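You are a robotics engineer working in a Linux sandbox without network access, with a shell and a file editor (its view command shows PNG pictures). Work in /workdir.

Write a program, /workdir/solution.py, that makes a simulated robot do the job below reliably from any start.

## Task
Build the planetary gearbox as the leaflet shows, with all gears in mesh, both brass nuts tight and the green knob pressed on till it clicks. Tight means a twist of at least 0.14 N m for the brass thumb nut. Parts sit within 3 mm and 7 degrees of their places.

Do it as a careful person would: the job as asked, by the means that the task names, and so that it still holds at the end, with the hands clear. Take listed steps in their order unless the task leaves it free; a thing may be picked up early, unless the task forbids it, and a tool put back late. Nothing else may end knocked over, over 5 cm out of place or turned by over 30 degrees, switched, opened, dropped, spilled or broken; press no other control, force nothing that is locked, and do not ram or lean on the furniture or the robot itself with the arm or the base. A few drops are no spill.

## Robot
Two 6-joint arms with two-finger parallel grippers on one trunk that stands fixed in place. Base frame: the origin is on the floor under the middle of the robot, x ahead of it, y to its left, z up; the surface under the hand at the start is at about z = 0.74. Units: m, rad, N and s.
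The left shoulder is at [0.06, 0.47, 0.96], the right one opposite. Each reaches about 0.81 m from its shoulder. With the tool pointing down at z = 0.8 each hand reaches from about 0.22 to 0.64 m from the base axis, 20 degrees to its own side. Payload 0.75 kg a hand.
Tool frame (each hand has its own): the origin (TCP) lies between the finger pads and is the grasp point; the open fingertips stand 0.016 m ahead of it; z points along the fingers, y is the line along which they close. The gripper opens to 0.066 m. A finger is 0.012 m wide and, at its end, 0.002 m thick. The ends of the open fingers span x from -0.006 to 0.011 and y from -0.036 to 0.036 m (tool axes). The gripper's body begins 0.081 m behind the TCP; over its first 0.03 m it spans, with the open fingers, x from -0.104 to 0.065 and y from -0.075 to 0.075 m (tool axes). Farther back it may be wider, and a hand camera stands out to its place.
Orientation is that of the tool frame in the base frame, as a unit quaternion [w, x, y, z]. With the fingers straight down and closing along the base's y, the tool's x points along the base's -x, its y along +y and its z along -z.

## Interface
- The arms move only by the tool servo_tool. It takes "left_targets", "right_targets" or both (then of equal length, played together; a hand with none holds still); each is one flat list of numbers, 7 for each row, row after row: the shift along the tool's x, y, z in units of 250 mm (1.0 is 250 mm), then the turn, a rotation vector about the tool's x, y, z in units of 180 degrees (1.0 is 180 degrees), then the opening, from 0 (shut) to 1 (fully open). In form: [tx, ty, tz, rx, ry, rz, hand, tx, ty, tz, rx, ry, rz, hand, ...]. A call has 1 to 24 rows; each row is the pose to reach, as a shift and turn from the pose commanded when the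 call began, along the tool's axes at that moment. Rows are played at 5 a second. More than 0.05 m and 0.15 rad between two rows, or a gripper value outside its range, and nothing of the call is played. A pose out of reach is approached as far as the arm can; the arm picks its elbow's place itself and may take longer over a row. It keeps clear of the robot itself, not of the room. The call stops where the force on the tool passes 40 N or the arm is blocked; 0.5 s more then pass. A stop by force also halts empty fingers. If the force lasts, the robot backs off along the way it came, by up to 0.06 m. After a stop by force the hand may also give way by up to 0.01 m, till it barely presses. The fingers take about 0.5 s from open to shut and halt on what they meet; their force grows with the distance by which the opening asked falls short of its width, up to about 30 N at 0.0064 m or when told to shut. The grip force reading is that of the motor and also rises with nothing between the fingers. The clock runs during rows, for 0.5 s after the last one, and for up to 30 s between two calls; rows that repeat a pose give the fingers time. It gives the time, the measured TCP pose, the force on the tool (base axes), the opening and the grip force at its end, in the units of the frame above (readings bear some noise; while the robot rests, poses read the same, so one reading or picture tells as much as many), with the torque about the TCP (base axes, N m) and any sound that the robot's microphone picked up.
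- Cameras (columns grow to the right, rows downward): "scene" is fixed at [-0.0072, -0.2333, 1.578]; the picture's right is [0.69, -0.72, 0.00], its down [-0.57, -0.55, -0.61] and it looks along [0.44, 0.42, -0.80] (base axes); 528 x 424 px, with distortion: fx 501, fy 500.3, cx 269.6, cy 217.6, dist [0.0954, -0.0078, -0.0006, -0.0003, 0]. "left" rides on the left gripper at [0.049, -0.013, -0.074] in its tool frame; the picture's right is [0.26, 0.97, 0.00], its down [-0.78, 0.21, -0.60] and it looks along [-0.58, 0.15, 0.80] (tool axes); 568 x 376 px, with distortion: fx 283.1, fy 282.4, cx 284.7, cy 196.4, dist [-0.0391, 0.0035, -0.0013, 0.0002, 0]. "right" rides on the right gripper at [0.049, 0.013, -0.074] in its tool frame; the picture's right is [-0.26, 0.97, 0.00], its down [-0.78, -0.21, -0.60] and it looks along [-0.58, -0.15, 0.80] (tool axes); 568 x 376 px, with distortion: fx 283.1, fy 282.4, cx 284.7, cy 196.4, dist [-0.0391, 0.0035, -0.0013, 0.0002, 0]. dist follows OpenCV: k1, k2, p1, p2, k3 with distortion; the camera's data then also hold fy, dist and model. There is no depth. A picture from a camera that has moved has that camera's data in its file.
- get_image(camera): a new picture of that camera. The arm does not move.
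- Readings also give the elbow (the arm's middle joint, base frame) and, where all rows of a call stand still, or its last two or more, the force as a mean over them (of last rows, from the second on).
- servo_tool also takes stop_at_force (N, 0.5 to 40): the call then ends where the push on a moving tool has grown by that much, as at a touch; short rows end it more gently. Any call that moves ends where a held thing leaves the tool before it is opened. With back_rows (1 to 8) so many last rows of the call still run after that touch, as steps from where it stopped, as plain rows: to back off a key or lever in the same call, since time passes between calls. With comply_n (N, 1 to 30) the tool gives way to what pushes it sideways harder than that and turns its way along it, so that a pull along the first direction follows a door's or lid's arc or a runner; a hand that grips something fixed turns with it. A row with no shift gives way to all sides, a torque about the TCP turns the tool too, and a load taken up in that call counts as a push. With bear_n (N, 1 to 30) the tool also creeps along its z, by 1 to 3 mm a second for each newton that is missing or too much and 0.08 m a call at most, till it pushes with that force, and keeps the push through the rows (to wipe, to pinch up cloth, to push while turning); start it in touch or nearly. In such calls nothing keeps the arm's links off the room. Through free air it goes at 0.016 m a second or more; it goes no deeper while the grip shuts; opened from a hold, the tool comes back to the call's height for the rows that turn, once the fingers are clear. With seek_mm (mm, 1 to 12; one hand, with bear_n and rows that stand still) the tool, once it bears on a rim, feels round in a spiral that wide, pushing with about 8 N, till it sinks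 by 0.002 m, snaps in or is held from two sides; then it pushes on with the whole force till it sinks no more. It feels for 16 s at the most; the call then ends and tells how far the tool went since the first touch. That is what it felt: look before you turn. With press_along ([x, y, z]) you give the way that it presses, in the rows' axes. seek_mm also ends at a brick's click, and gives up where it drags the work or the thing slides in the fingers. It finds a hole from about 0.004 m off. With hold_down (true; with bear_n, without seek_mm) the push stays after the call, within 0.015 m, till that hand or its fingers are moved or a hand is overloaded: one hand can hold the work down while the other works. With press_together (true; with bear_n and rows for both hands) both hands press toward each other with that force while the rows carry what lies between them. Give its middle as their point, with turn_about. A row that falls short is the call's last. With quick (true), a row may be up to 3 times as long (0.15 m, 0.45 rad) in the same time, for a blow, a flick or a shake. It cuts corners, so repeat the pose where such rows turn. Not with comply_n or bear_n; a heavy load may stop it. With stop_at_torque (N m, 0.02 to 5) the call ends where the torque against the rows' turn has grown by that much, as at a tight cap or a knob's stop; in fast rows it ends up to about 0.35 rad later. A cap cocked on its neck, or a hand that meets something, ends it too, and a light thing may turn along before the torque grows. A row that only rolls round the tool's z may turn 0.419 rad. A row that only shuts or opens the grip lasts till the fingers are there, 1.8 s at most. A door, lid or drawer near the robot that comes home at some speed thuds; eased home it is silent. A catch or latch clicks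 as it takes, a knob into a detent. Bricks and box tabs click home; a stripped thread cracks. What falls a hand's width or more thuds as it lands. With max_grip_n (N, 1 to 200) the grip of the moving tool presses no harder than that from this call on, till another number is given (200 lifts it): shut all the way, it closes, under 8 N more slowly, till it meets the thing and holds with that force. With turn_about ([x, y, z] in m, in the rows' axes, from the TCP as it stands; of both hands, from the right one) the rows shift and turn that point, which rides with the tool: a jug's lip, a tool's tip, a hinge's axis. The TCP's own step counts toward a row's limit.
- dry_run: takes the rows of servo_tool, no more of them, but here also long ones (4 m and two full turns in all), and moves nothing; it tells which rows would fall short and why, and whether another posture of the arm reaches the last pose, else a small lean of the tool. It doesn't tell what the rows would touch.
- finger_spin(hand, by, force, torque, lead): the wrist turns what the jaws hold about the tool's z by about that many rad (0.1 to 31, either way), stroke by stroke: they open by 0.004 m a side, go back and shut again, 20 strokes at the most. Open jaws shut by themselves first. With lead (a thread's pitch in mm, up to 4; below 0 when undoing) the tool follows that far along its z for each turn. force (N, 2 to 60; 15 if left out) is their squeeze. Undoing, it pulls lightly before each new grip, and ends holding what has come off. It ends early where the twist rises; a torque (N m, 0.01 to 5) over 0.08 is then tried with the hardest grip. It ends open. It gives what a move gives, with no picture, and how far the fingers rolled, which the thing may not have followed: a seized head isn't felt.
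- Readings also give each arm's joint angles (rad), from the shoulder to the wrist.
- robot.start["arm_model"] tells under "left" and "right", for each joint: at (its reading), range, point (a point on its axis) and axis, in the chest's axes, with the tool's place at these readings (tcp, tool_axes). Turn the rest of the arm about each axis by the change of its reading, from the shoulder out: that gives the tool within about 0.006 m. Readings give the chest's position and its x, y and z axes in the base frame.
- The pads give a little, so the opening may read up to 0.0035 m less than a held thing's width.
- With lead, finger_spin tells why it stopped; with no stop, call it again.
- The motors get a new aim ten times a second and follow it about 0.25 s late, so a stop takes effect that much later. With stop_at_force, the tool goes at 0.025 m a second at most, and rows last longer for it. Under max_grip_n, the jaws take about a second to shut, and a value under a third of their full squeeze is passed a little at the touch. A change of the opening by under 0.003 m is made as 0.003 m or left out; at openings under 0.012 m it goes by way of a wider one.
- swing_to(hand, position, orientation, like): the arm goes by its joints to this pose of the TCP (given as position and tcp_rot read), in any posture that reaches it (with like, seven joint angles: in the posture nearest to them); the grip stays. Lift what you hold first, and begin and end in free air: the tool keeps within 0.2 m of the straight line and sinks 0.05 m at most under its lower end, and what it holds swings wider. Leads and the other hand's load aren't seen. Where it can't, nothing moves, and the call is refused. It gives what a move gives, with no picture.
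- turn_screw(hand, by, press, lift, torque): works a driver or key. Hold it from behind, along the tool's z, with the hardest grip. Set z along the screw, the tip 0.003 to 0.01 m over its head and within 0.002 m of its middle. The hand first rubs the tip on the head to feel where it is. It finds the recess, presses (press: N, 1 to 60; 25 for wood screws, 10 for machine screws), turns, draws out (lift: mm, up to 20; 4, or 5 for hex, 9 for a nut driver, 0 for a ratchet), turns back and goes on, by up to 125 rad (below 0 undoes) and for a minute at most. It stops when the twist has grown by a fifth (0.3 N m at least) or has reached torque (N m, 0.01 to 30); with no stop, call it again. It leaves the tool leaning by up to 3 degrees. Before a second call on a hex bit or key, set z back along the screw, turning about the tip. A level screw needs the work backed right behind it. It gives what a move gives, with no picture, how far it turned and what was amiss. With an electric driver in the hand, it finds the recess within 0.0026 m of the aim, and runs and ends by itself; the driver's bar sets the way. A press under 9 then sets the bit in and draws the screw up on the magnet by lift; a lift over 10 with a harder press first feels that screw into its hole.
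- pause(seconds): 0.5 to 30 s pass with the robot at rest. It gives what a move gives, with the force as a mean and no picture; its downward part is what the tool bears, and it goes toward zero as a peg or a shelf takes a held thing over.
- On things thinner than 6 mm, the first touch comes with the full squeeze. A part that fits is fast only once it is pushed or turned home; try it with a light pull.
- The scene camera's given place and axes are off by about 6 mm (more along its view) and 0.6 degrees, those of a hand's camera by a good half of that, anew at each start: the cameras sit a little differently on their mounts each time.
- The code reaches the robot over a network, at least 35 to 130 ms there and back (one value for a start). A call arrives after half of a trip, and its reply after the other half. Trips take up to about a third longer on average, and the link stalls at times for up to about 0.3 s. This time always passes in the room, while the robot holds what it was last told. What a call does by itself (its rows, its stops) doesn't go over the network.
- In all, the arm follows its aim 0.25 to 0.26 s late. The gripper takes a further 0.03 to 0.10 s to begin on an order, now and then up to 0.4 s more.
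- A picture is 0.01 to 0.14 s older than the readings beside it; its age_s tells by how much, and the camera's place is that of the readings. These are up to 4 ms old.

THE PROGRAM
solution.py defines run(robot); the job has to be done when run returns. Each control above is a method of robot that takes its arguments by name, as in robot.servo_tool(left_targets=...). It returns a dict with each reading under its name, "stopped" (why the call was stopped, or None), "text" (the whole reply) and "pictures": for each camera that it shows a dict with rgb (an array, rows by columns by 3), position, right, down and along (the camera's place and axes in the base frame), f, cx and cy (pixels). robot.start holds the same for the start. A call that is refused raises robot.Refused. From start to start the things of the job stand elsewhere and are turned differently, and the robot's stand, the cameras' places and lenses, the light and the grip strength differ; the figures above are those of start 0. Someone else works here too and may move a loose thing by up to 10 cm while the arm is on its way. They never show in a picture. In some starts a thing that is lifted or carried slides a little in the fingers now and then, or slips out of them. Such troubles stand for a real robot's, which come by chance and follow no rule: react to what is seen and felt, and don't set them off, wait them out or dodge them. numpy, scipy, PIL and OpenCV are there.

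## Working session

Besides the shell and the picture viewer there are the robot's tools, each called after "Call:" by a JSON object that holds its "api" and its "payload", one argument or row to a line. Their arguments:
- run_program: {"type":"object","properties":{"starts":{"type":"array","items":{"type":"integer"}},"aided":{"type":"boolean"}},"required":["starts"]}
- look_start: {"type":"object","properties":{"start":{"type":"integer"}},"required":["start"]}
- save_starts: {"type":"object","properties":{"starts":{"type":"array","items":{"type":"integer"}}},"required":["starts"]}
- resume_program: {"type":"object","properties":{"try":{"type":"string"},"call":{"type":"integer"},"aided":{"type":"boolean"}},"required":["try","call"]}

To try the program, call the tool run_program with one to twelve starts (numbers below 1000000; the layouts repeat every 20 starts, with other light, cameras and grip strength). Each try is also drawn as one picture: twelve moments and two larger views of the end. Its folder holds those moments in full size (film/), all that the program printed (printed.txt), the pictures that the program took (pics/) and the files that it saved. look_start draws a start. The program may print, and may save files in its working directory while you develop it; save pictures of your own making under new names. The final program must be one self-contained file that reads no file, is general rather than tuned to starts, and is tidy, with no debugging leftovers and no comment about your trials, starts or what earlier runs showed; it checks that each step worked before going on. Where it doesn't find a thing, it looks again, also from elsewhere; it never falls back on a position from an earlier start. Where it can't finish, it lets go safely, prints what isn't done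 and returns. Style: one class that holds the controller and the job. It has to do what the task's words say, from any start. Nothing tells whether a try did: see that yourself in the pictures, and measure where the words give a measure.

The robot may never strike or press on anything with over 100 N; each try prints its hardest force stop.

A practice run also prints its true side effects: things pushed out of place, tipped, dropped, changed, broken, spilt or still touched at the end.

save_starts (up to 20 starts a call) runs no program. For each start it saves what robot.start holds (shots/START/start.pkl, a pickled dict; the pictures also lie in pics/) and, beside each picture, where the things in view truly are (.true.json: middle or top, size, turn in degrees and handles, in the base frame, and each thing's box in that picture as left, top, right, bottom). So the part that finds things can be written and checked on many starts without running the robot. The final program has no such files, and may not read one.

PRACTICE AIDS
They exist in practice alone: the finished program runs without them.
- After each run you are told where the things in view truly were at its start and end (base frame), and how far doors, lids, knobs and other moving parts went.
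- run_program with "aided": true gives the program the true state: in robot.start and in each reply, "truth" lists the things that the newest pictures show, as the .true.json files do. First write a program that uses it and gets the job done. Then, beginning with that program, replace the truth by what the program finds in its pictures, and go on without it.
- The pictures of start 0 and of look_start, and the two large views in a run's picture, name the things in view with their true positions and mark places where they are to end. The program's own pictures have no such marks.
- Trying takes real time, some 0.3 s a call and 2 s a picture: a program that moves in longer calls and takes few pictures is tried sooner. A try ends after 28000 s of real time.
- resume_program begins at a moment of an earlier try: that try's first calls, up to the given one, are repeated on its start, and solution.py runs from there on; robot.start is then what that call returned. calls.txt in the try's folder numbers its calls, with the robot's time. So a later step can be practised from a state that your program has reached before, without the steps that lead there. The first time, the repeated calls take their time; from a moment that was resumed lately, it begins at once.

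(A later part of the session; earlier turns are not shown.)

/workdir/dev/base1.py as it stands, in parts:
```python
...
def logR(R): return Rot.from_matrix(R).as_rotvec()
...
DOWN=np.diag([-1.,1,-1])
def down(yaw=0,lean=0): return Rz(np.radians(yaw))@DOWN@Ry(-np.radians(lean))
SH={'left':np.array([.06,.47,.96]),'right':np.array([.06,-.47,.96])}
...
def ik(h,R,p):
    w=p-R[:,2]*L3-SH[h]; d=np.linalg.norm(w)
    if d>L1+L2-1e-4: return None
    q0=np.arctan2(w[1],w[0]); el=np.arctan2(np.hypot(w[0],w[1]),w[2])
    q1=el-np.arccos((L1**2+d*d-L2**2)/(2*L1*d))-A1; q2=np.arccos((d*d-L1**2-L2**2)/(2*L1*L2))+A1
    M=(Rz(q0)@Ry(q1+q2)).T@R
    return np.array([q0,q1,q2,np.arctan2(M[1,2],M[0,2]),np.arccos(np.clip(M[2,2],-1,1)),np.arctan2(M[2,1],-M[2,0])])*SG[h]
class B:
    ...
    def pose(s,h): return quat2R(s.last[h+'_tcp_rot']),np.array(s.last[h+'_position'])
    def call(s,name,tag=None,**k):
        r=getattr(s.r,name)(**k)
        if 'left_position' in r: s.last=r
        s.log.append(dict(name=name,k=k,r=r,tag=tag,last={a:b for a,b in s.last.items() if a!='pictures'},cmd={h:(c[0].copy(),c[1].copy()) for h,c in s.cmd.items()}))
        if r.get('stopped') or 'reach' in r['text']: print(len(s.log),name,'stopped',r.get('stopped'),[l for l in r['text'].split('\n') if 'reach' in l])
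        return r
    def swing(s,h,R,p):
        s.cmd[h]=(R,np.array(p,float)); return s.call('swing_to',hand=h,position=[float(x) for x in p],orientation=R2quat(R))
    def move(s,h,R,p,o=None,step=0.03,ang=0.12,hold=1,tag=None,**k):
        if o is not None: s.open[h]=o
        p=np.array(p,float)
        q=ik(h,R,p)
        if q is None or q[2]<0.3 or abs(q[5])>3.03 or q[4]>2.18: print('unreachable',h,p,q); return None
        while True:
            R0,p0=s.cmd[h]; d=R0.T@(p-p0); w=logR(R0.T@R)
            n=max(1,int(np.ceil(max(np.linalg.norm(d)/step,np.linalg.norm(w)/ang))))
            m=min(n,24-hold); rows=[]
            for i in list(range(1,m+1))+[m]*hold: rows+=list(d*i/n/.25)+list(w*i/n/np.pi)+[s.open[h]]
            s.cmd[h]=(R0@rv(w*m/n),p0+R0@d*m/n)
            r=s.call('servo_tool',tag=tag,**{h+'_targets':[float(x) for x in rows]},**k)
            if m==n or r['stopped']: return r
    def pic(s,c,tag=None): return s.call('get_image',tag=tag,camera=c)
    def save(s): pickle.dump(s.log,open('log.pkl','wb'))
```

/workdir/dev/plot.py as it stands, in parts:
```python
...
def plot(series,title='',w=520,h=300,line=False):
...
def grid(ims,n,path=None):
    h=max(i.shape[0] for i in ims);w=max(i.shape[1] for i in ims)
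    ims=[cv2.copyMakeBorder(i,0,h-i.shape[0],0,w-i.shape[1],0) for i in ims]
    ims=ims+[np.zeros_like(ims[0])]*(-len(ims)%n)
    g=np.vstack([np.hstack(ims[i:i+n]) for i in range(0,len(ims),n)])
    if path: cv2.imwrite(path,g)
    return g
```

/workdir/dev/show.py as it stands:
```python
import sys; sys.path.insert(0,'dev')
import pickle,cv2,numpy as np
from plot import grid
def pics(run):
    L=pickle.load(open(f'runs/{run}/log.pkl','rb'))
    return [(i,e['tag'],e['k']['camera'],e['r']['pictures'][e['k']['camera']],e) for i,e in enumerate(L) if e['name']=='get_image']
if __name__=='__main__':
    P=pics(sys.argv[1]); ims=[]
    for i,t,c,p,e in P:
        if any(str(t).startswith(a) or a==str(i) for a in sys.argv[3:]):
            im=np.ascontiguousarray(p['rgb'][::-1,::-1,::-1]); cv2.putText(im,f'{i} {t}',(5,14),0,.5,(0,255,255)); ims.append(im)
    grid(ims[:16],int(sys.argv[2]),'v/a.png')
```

View /workdir/v/a.png

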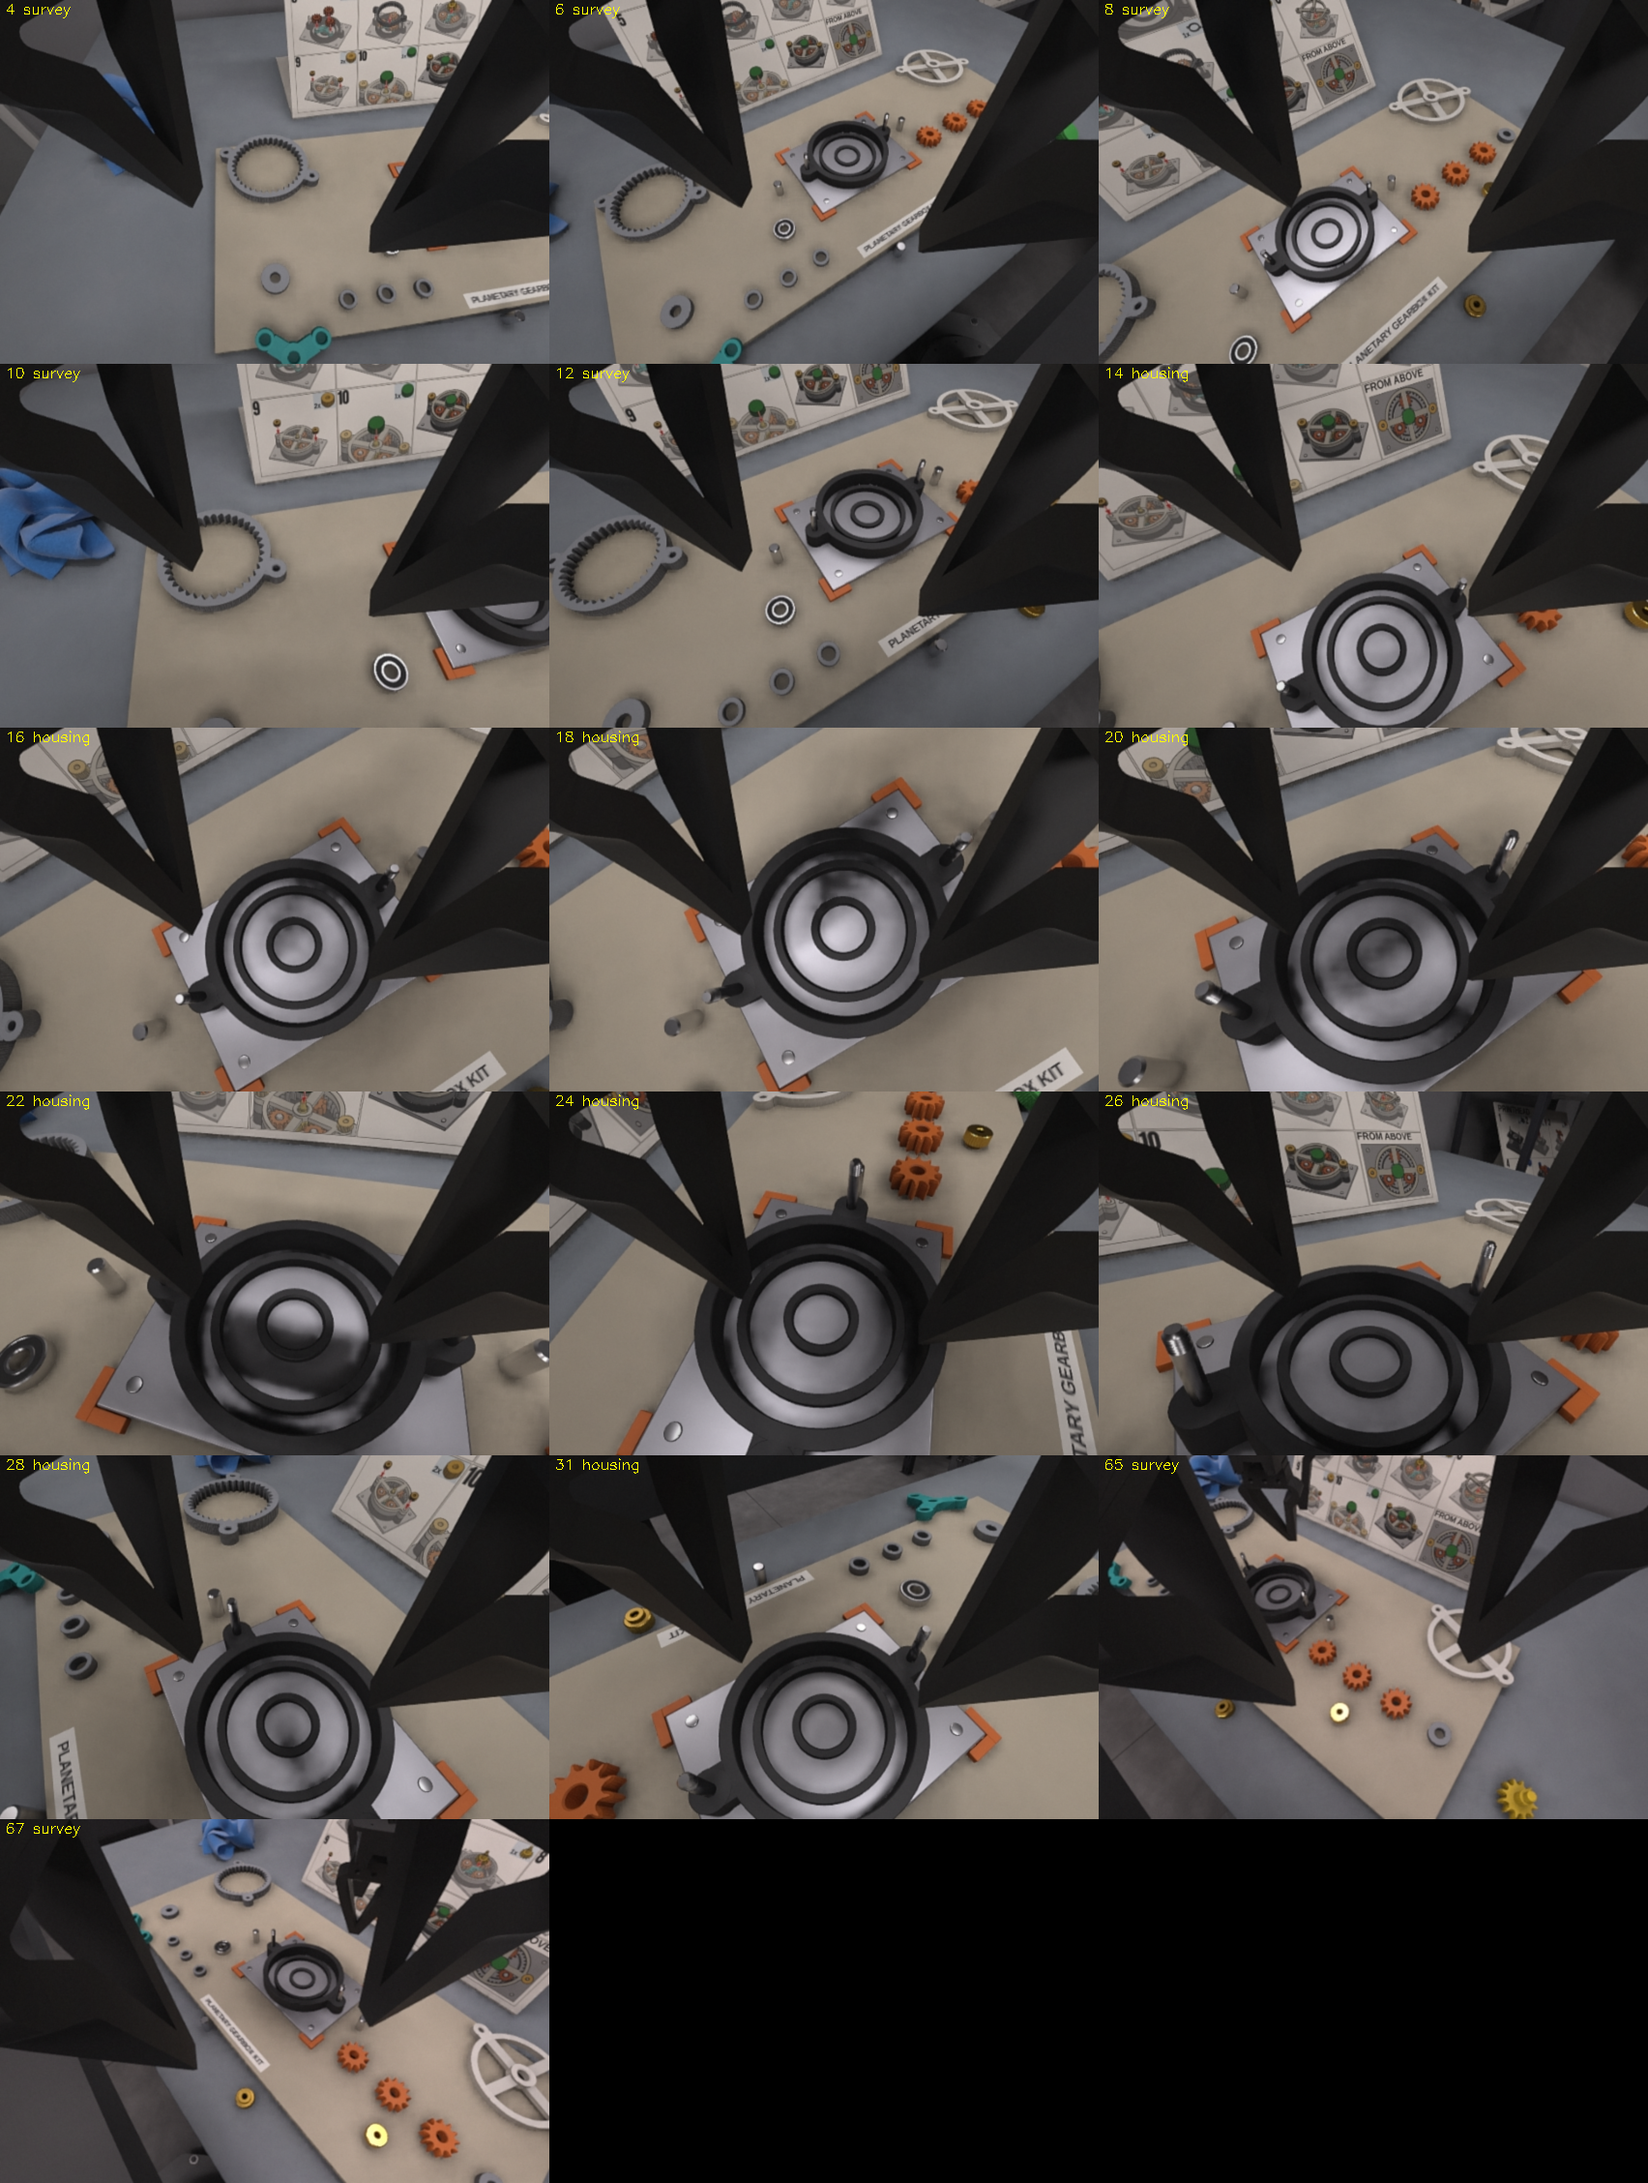

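```bash
cd /workdir; rm -rf runs/004*; python3 - <<'E'
s=open('dev/base1.py').read()
a=s.index("    def move(s,h")
b=s.index("    def pic(s,c")
new='''    def move(s,h,R,p,o=None,step=0.03,ang=0.12,hold=1,tag=None,**k):
        if o is not None: s.open[h]=o
        p=np.array(p,float); R0,p0=s.cmd[h]
        def eul(R,p):
            e=Rot.from_matrix(R@DOWN).as_euler('ZYX'); w=p-R[:,2]*L3; hd=np.arctan2(w[1]-SH[h][1],w[0]-SH[h][0])
            e[0]=hd+(e[0]-hd+np.pi)%(2*np.pi)-np.pi; return np.r_[e,w[:2],p[2]]
        a,b=eul(R0,p0),eul(R,p)
        n=max(1,int(np.ceil(max(np.linalg.norm(p-p0)/step,np.linalg.norm(b[:3]-a[:3])/ang))))
        path=[]
        for i in range(1,n+1):
            x=a+(b-a)*i/n; Ri=Rot.from_euler('ZYX',x[:3]).as_matrix()@DOWN; pi=np.r_[x[3:5]+Ri[:2,2]*L3,x[5]]; q=ik(h,Ri,pi)
            if q is None or q[2]<0.3 or abs(q[5])>3.03 or q[4]>2.18 or q[1]>1.2: print('unreachable',h,p,q); return None
            path.append((Ri,pi))
        path+=[path[-1]]*hold
        while path:
            R0,p0=s.cmd[h]; rows=[]
            for Ri,pi in path[:24]: rows+=list(R0.T@(pi-p0)/.25)+list(logR(R0.T@Ri)/np.pi)+[s.open[h]]
            s.cmd[h]=path[:24][-1]; path=path[24:]
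            r=s.call('servo_tool',tag=tag,**{h+'_targets':[float(x) for x in rows]},**k)
            if r['stopped'] or 'out of reach' in r['text']: s.cmd[h]=s.pose(h); return None
        return r
'''
s=s[:a]+new+s[b:]
s=s.replace("print(len(s.log),name,'stopped',r.get('stopped'),[l for l in r['text'].split('\\n') if 'reach' in l])","print(len(s.log),str(r.get('stopped'))[:70],[l[-70:] for l in r['text'].split('\\n') if 'reach' in l])")
open('dev/base1.py','w').write(s)
E
cat dev/base1.py > solution.py; cat >> solution.py <<'E'
def head(h,p): return np.degrees(np.arctan2(p[1]-SH[h][1],p[0]-SH[h][0]))
def look(b,h,p,dy=0,lean=0,tag=None,lmax=41):
    p=np.array(p,float)
    for l in range(lean,lmax,2):
        R=down(head(h,p)+dy,l); q=ik(h,R,p)
        if q is not None and q[2]>0.45:
            if b.move(h,R,p,hold=4) is None: return
            if tag: b.pic(h,tag)
            return True
def run(robot):
    b=B(robot); T=robot.start['truth']
    H=np.array([t for t in T if 'housing' in t['name']][0]['centre'])
    b.swing('right',down(10),[0.3,-0.42,1.0]); b.swing('left',down(-10),[0.3,0.42,1.0]); b.pic('scene','scene')
    for h,sg in (('left',1),('right',-1)):
        for dx,dy,z in ((-.15,.25,.98),(-.15,.12,.98),(-.1,0,.98),(-.1,.1,.92)):
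            look(b,h,[H[0]+dx,H[1]+sg*dy,z],tag='survey')
        if np.linalg.norm((H-SH[h])[:2])<0.63:
            for z,dy,l in ((.9,0,0),(.86,0,-20),(.83,0,0),(.83,45,0),(.83,-45,0),(.84,0,25),(.85,90,0),(.85,-90,0)):
                look(b,h,[H[0],H[1],z],dy,l,tag='housing')
            look(b,h,[H[0],H[1],.9])
        first=True
        for t in sorted(T,key=lambda t:t['centre'][1]):
            c=np.array(t['centre']); n=t['name'].split()[-1]+' '+t['name'].split()[0]
            if 'board' in n or 'housing' in n or 'leaf' in n or sg*(c[1]-H[1])<0: continue
            if np.linalg.norm((c-SH[h])[:2])>0.6 or np.linalg.norm(c[:2]-H[:2])<.15: continue
            look(b,h,[c[0],c[1],.87],tag='far '+n)
            d=(c-SH[h])*[1,1,0]; d/=np.linalg.norm(d)
            z=max(.797,t['foot_top_z'][1]+.02); c0=c*[1,1,0]
            look(b,h,c0+[0,0,z]+d*.0,lean=-25,tag='top '+n)
            look(b,h,c0+[0,0,z]-d*.015,tag='near '+n)
            if first:
                for o in (.75,.5,.3,.15,0,1): b.move(h,*b.cmd[h],o=o,hold=5); b.pic(h,'fingers')
                first=False
            look(b,h,c0+[0,0,z+.005]-d*.02,lean=22,tag='side '+n)
            b.move(h,b.cmd[h][0],b.cmd[h][1]*[1,1,0]+[0,0,.87])
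        b.move(h,b.cmd[h][0],b.cmd[h][1]*[1,1,0]+[0,0,.95])
        b.move(h,down(-10*sg),[0.3,0.42*sg,1.0])
    b.save()
E
```

```text
(no output)
```

Call:
{"api": "run_program", "payload": {
  "starts": [9,13,2],
  "aided": true
}}

```text
start 9: the program ran to its end; ended at 258 s after 193 calls; force stops 0; side effects: none; picture: runs/006_start9/film.png
truly, at the start (base frame, m): black ball bearing middle [0.366, 0.331, 0.756], turned 91.0 degrees; teal planet carrier middle [0.375, 0.258, 0.762], turned -33.0 degrees; steel planet axle middle [0.451, 0.309, 0.764], turned -76.0 degrees; orange planet gear middle [0.395, -0.1, 0.759], turned -90.0 degrees; steel planet axle middle [0.277, 0.212, 0.745], turned -111.0 degrees; orange planet gear middle [0.375, -0.203, 0.759], turned -45.0 degrees; steel planet axle middle [0.29, 0.321, 0.752], turned -127.0 degrees; orange planet gear middle [0.276, -0.134, 0.747], turned -105.0 degrees; grey ring gear middle [0.492, 0.215, 0.759], turned -90.0 degrees; yellow sun gear middle [0.323, -0.359, 0.757], turned 2.0 degrees; white gearbox cover middle [0.52, -0.224, 0.758], turned 63.0 degrees; brass thumb nut middle [0.308, -0.089, 0.758], turned -176.0 degrees; brass thumb nut middle [0.288, -0.241, 0.746], turned 116.0 degrees; green drive knob middle [0.321, -0.196, 0.759], turned 85.0 degrees; black gearbox housing middle [0.43, 0.02, 0.779], turned -90.0 degrees; gearbox kit board middle [0.43, 0.02, 0.75], turned -90.0 degrees
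truly, at the end (base frame, m): black ball bearing middle [0.366, 0.331, 0.756], turned 91.0 degrees; teal planet carrier middle [0.375, 0.257, 0.762], turned -36.0 degrees; steel planet axle middle [0.451, 0.309, 0.764], turned -76.0 degrees; orange planet gear middle [0.395, -0.1, 0.759], turned -90.0 degrees; orange planet gear middle [0.375, -0.203, 0.759], turned -45.0 degrees; steel planet axle middle [0.29, 0.321, 0.752], turned -127.0 degrees; orange planet gear middle [0.276, -0.134, 0.747], turned -105.0 degrees; grey ring gear middle [0.486, 0.221, 0.759], turned -90.0 degrees; yellow sun gear middle [0.323, -0.359, 0.757], turned 2.0 degrees; white gearbox cover middle [0.52, -0.225, 0.758], turned 63.0 degrees; brass thumb nut middle [0.308, -0.089, 0.758], turned -176.0 degrees; brass thumb nut middle [0.288, -0.241, 0.746], turned 116.0 degrees; green drive knob middle [0.321, -0.196, 0.759], turned 85.0 degrees; blue cloth middle [0.614, 0.465, 0.763], its own corners [[0.537, 0.488, 0.741], [0.544, 0.376, 0.747], [0.691, 0.499, 0.741], [0.598, 0.526, 0.758]], 21% lying open
unreachable right [ 0.52  -0.224  0.797] [4.91084976e-01 1.20140153e+00 4.73789650e-01 5.97032825e-17
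 1.86782720e+00 1.56723789e-16]

start 13: the program ran to its end; ended at 183 s after 146 calls; force stops 0; side effects: none; picture: runs/006_start13/film.png
truly, at the start (base frame, m): black ball bearing middle [0.381, 0.243, 0.756], turned 35.0 degrees; teal planet carrier middle [0.282, 0.368, 0.749], turned 84.0 degrees; steel planet axle middle [0.431, 0.224, 0.764], turned 111.0 degrees; orange planet gear middle [0.395, 0.0, 0.759], turned -90.0 degrees; steel planet axle middle [0.434, 0.021, 0.764], turned 38.0 degrees; orange planet gear middle [0.395, -0.055, 0.759], turned -90.0 degrees; steel planet axle middle [0.291, 0.147, 0.752], turned -170.0 degrees; orange planet gear middle [0.395, -0.11, 0.759], turned -90.0 degrees; grey ring gear middle [0.509, 0.367, 0.759], turned 63.0 degrees; yellow sun gear middle [0.386, -0.254, 0.763], turned 68.0 degrees; white gearbox cover middle [0.522, -0.139, 0.758], turned -111.0 degrees; brass thumb nut middle [0.276, 0.045, 0.746], turned -177.0 degrees; brass thumb nut middle [0.349, -0.068, 0.758], turned -36.0 degrees; green drive knob middle [0.289, -0.184, 0.754], turned 129.0 degrees; black gearbox housing middle [0.43, 0.12, 0.779], turned -90.0 degrees; gearbox kit board middle [0.43, 0.12, 0.75], turned -90.0 degrees
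truly, at the end (base frame, m): black ball bearing middle [0.381, 0.243, 0.756], turned 35.0 degrees; teal planet carrier middle [0.282, 0.368, 0.749], turned 84.0 degrees; steel planet axle middle [0.431, 0.224, 0.764], turned 111.0 degrees; orange planet gear middle [0.395, 0.0, 0.759], turned -90.0 degrees; orange planet gear middle [0.395, -0.055, 0.759], turned -90.0 degrees; steel planet axle middle [0.291, 0.147, 0.752], turned -170.0 degrees; orange planet gear middle [0.392, -0.113, 0.759], turned -85.0 degrees; grey ring gear middle [0.503, 0.368, 0.759], turned 65.0 degrees; yellow sun gear middle [0.386, -0.254, 0.763], turned 68.0 degrees; white gearbox cover middle [0.519, -0.141, 0.758], turned -111.0 degrees; brass thumb nut middle [0.276, 0.045, 0.746], turned -177.0 degrees; brass thumb nut middle [0.349, -0.069, 0.758], turned -35.0 degrees; green drive knob middle [0.289, -0.184, 0.754], turned 129.0 degrees; black gearbox housing middle [0.43, 0.12, 0.779], turned -90.0 degrees; gearbox kit board middle [0.43, 0.12, 0.75], turned -90.0 degrees; blue cloth middle [0.614, 0.565, 0.763], its own corners [[0.537, 0.588, 0.741], [0.544, 0.476, 0.747], [0.691, 0.599, 0.741], [0.598, 0.626, 0.758]], 21% lying open

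start 2: the program ran to its end; ended at 201 s after 155 calls; force stops 0; side effects: none; picture: runs/006_start2/film.png
truly, at the start (base frame, m): black ball bearing middle [0.39, 0.182, 0.756], turned 21.0 degrees; teal planet carrier middle [0.286, 0.288, 0.75], turned 98.0 degrees; steel planet axle middle [0.278, 0.216, 0.745], turned -79.0 degrees; orange planet gear middle [0.294, 0.056, 0.756], turned 142.0 degrees; steel planet axle middle [0.395, 0.217, 0.764], turned 73.0 degrees; orange planet gear middle [0.395, -0.105, 0.759], turned -90.0 degrees; steel planet axle middle [0.441, 0.218, 0.764], turned -116.0 degrees; orange planet gear middle [0.395, -0.16, 0.759], turned -90.0 degrees; grey ring gear middle [0.484, 0.319, 0.759], turned -25.0 degrees; yellow sun gear middle [0.382, -0.32, 0.753], turned 171.0 degrees; white gearbox cover middle [0.513, -0.151, 0.758], turned -16.0 degrees; brass thumb nut middle [0.461, -0.043, 0.758], turned -172.0 degrees; brass thumb nut middle [0.281, -0.153, 0.746], turned -102.0 degrees; green drive knob middle [0.348, -0.211, 0.759], turned 179.0 degrees; black gearbox housing middle [0.43, 0.07, 0.779], turned -90.0 degrees; gearbox kit board middle [0.43, 0.07, 0.75], turned -90.0 degrees
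truly, at the end (base frame, m): black ball bearing middle [0.39, 0.182, 0.756], turned 21.0 degrees; teal planet carrier middle [0.286, 0.288, 0.75], turned 98.0 degrees; steel planet axle middle [0.278, 0.216, 0.745], turned -79.0 degrees; orange planet gear middle [0.294, 0.056, 0.756], turned 142.0 degrees; steel planet axle middle [0.395, 0.217, 0.764], turned 73.0 degrees; orange planet gear middle [0.395, -0.105, 0.759], turned -90.0 degrees; steel planet axle middle [0.441, 0.218, 0.764], turned -116.0 degrees; orange planet gear middle [0.394, -0.161, 0.759], turned -87.0 degrees; grey ring gear middle [0.481, 0.32, 0.759], turned -25.0 degrees; yellow sun gear middle [0.382, -0.32, 0.753], turned 171.0 degrees; white gearbox cover middle [0.501, -0.157, 0.758], turned -13.0 degrees; brass thumb nut middle [0.461, -0.043, 0.758], turned -172.0 degrees; brass thumb nut middle [0.281, -0.153, 0.746], turned -102.0 degrees; green drive knob middle [0.348, -0.211, 0.759], turned 179.0 degrees; blue cloth middle [0.614, 0.515, 0.763], its own corners [[0.537, 0.538, 0.741], [0.544, 0.426, 0.747], [0.691, 0.549, 0.741], [0.598, 0.576, 0.758]], 21% lying open; black gearbox housing middle [0.43, 0.07, 0.779], turned -90.0 degrees
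```

```bash
cd /workdir; cat > dev/crops.py <<'E'
import sys; sys.path.insert(0,'dev')
from show import *
ims=[]
for run in sys.argv[1].split(','):
    for i,t,c,p,e in pics(run):
        if any(a in str(t) for a in sys.argv[3:]) and not str(t).startswith('far'):
            im=np.ascontiguousarray(p['rgb'][::-1,::-1,::-1]); 
            im=im[130:376,170:416].copy(); cv2.putText(im,f'{run[9:]}/{i} {t}',(3,12),0,.42,(0,255,255)); ims.append(im)
grid(ims,int(sys.argv[2]),'v/a.png'); print(len(ims))
E
python3 dev/crops.py 006_start9,006_start13,006_start2 8 gear\ yellow nut knob carrier bearing
```

```text
45
```

View /workdir/v/a.png

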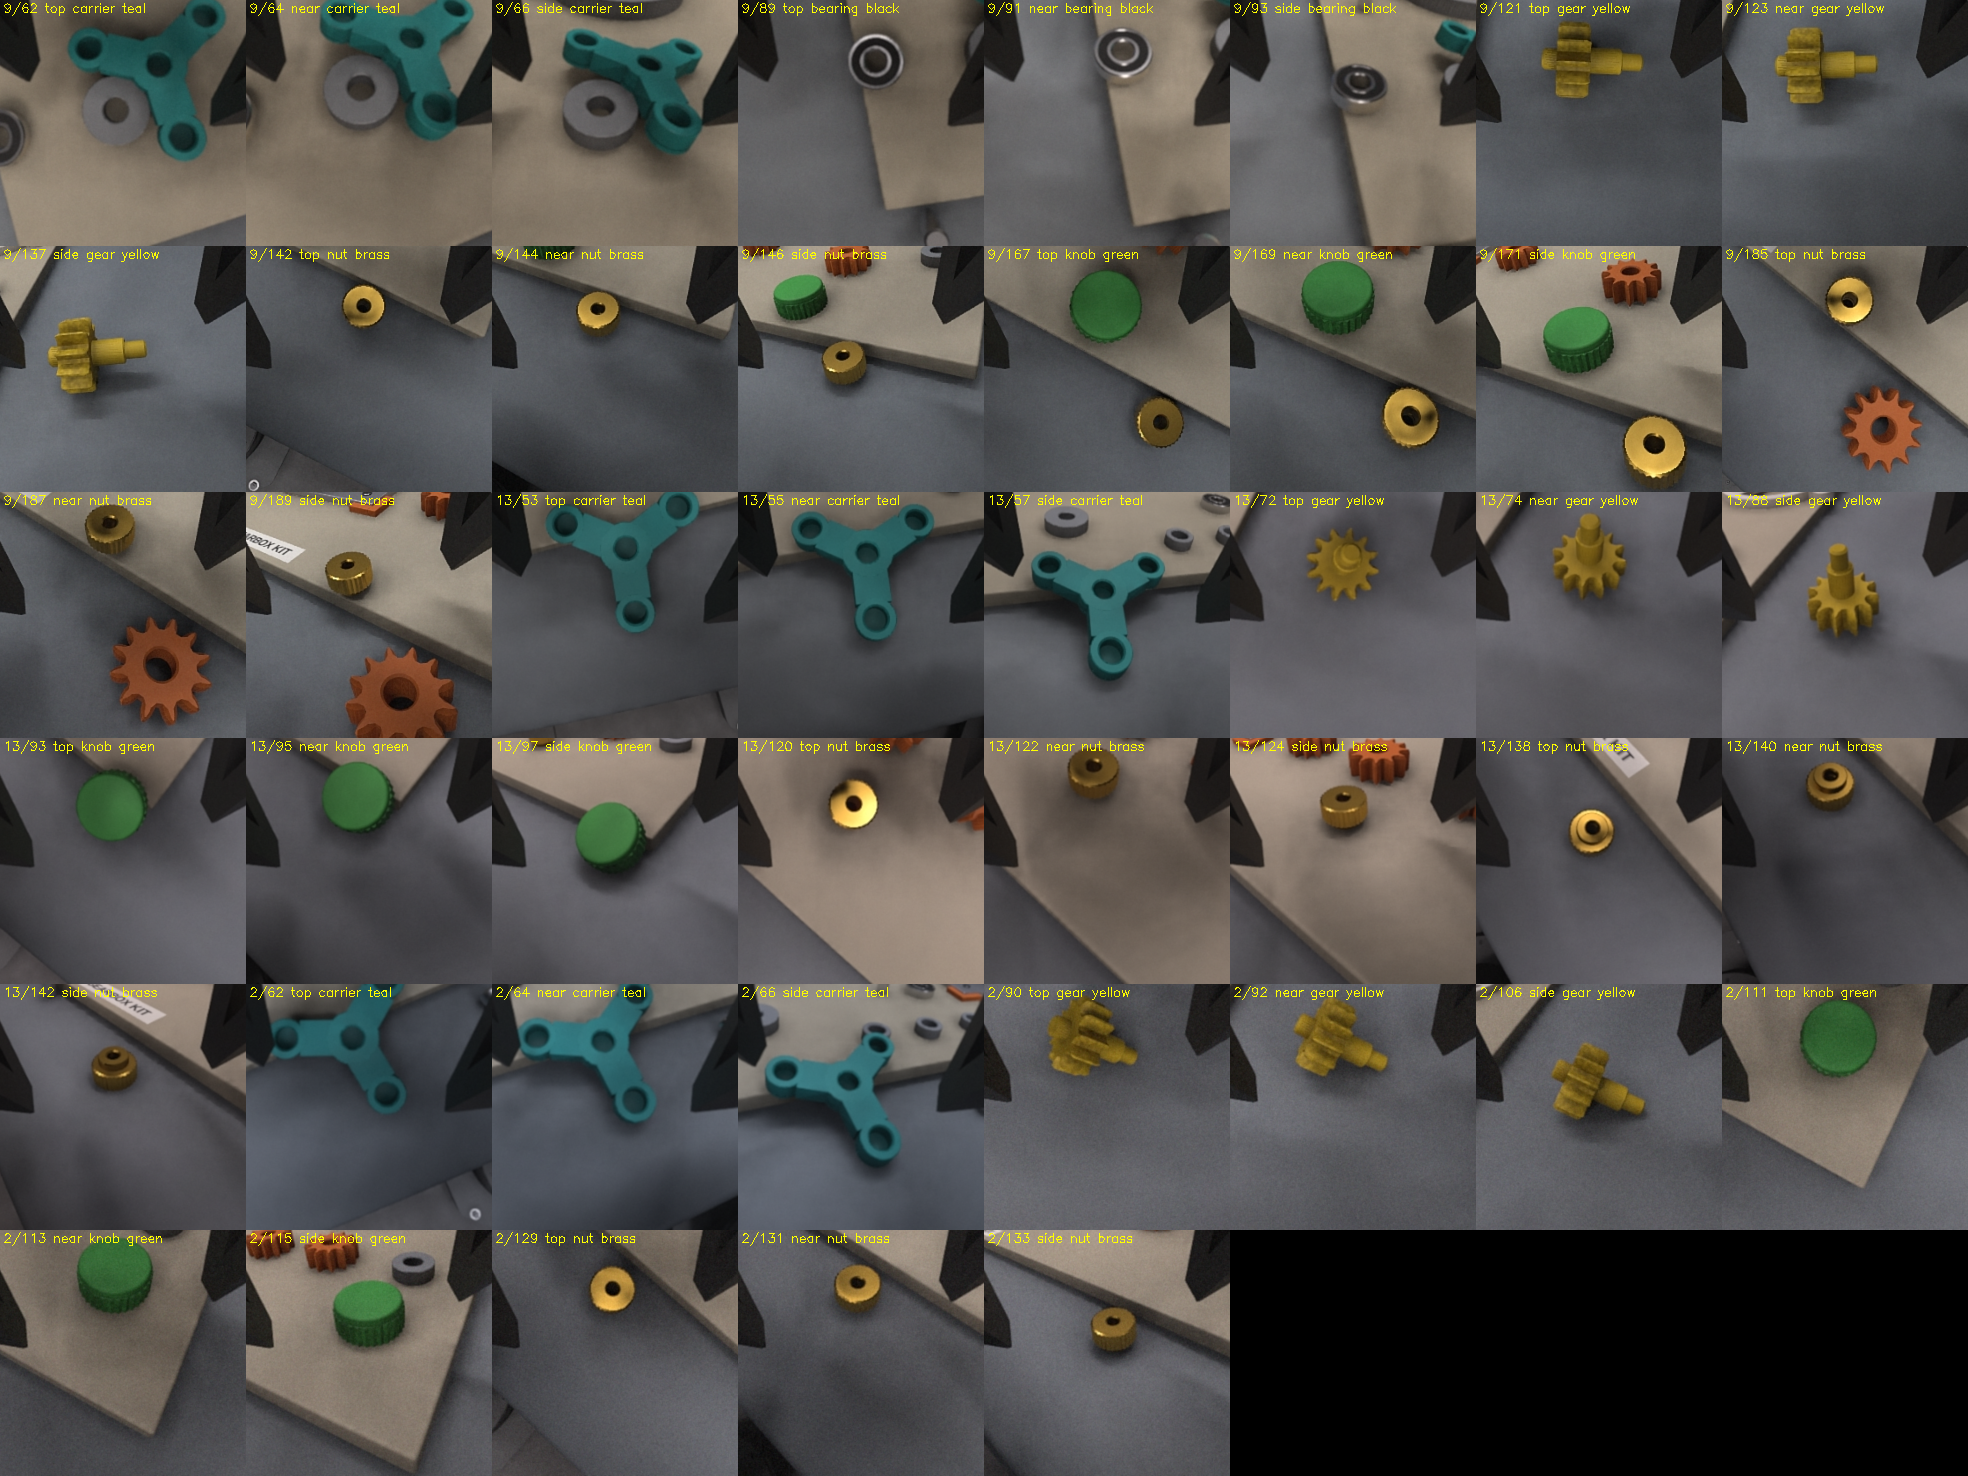

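```bash
cd /workdir; python3 - <<'E'
import sys; sys.path.insert(0,'dev')
from show import *
ims=[]
for run,keys in (('006_start9',['cover','gear grey']),('006_start13',['cover']),('006_start2',['gear grey'])):
    for i,t,c,p,e in pics(run):
        if any(a in str(t) for a in keys) and not t.startswith('far'):
            im=np.ascontiguousarray(p['rgb'][::-1,::-1,::-1])[40:376,100:480].copy(); cv2.putText(im,f'{run[9:]}/{i} {t}',(3,12),0,.42,(0,255,255)); ims.append(im)
g1=grid(ims[:10],5)
ims=[]
for run in ('006_start9','006_start13','006_start2'):
    for i,t,c,p,e in pics(run):
        if 'axle' in str(t) and not t.startswith('far'):
            im=np.ascontiguousarray(p['rgb'][::-1,::-1,::-1])[130:320,190:380].copy(); cv2.putText(im,f'{run[9:]}/{i} {t[:4]}',(3,12),0,.42,(0,255,255)); ims.append(im)
g2=grid(ims[:20],10)
cv2.imwrite('v/a.png',np.vstack([g1,g2]))
E
```

```text
(no output)
```

View /workdir/v/a.png

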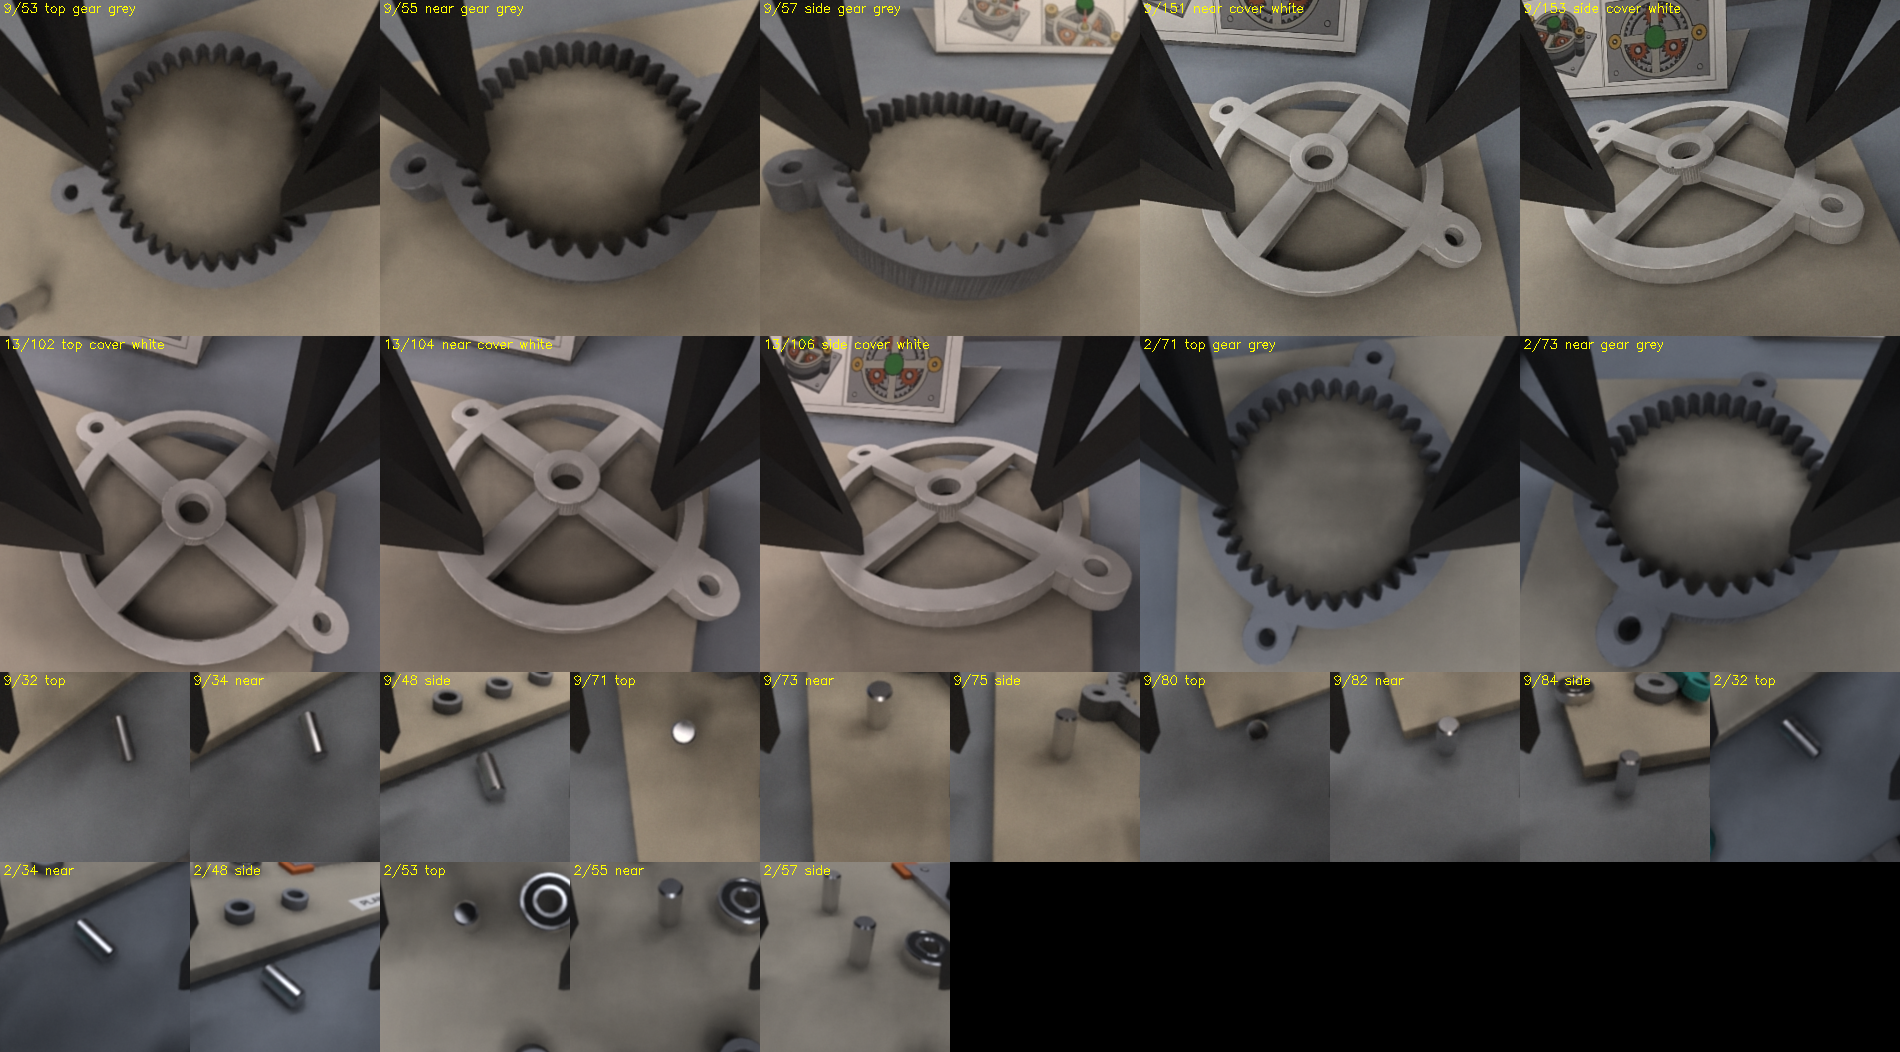

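```bash
cd /workdir
python3 - <<'E'
import sys; sys.path.insert(0,'dev')
from show import *
P={i:p for i,t,c,p,e in pics('006_start13')}
print([(i,t,c) for i,t,c,p,e in pics('006_start13') if t in('housing','fingers')])
f=[p for i,t,c,p,e in pics('006_start9') if t=='fingers']
g=lambda a:np.clip(255*(a/255.)**.55,0,255).astype(np.uint8)
h=[p for i,t,c,p,e in pics('006_start13') if t=='housing'][5]
a=cv2.resize(g(h['rgb'][::-1,::-1,::-1])[120:376],None,fx=3,fy=3,interpolation=cv2.INTER_CUBIC)
b=grid([np.ascontiguousarray(g(p['rgb'][::-1,::-1,::-1])) for p in f[:6]],3)
cv2.imwrite('v/a.png',np.vstack([a,b]))
E
```

```text
[(12, 'housing', 'left'), (14, 'housing', 'left'), (16, 'housing', 'left'), (18, 'housing', 'left'), (20, 'housing', 'left'), (22, 'housing', 'left'), (24, 'housing', 'left'), (27, 'housing', 'left'), (36, 'fingers', 'left'), (38, 'fingers', 'left'), (40, 'fingers', 'left'), (42, 'fingers', 'left'), (44, 'fingers', 'left'), (46, 'fingers', 'left'), (76, 'fingers', 'right'), (78, 'fingers', 'right'), (80, 'fingers', 'right'), (82, 'fingers', 'right'), (84, 'fingers', 'right'), (86, 'fingers', 'right')]
```

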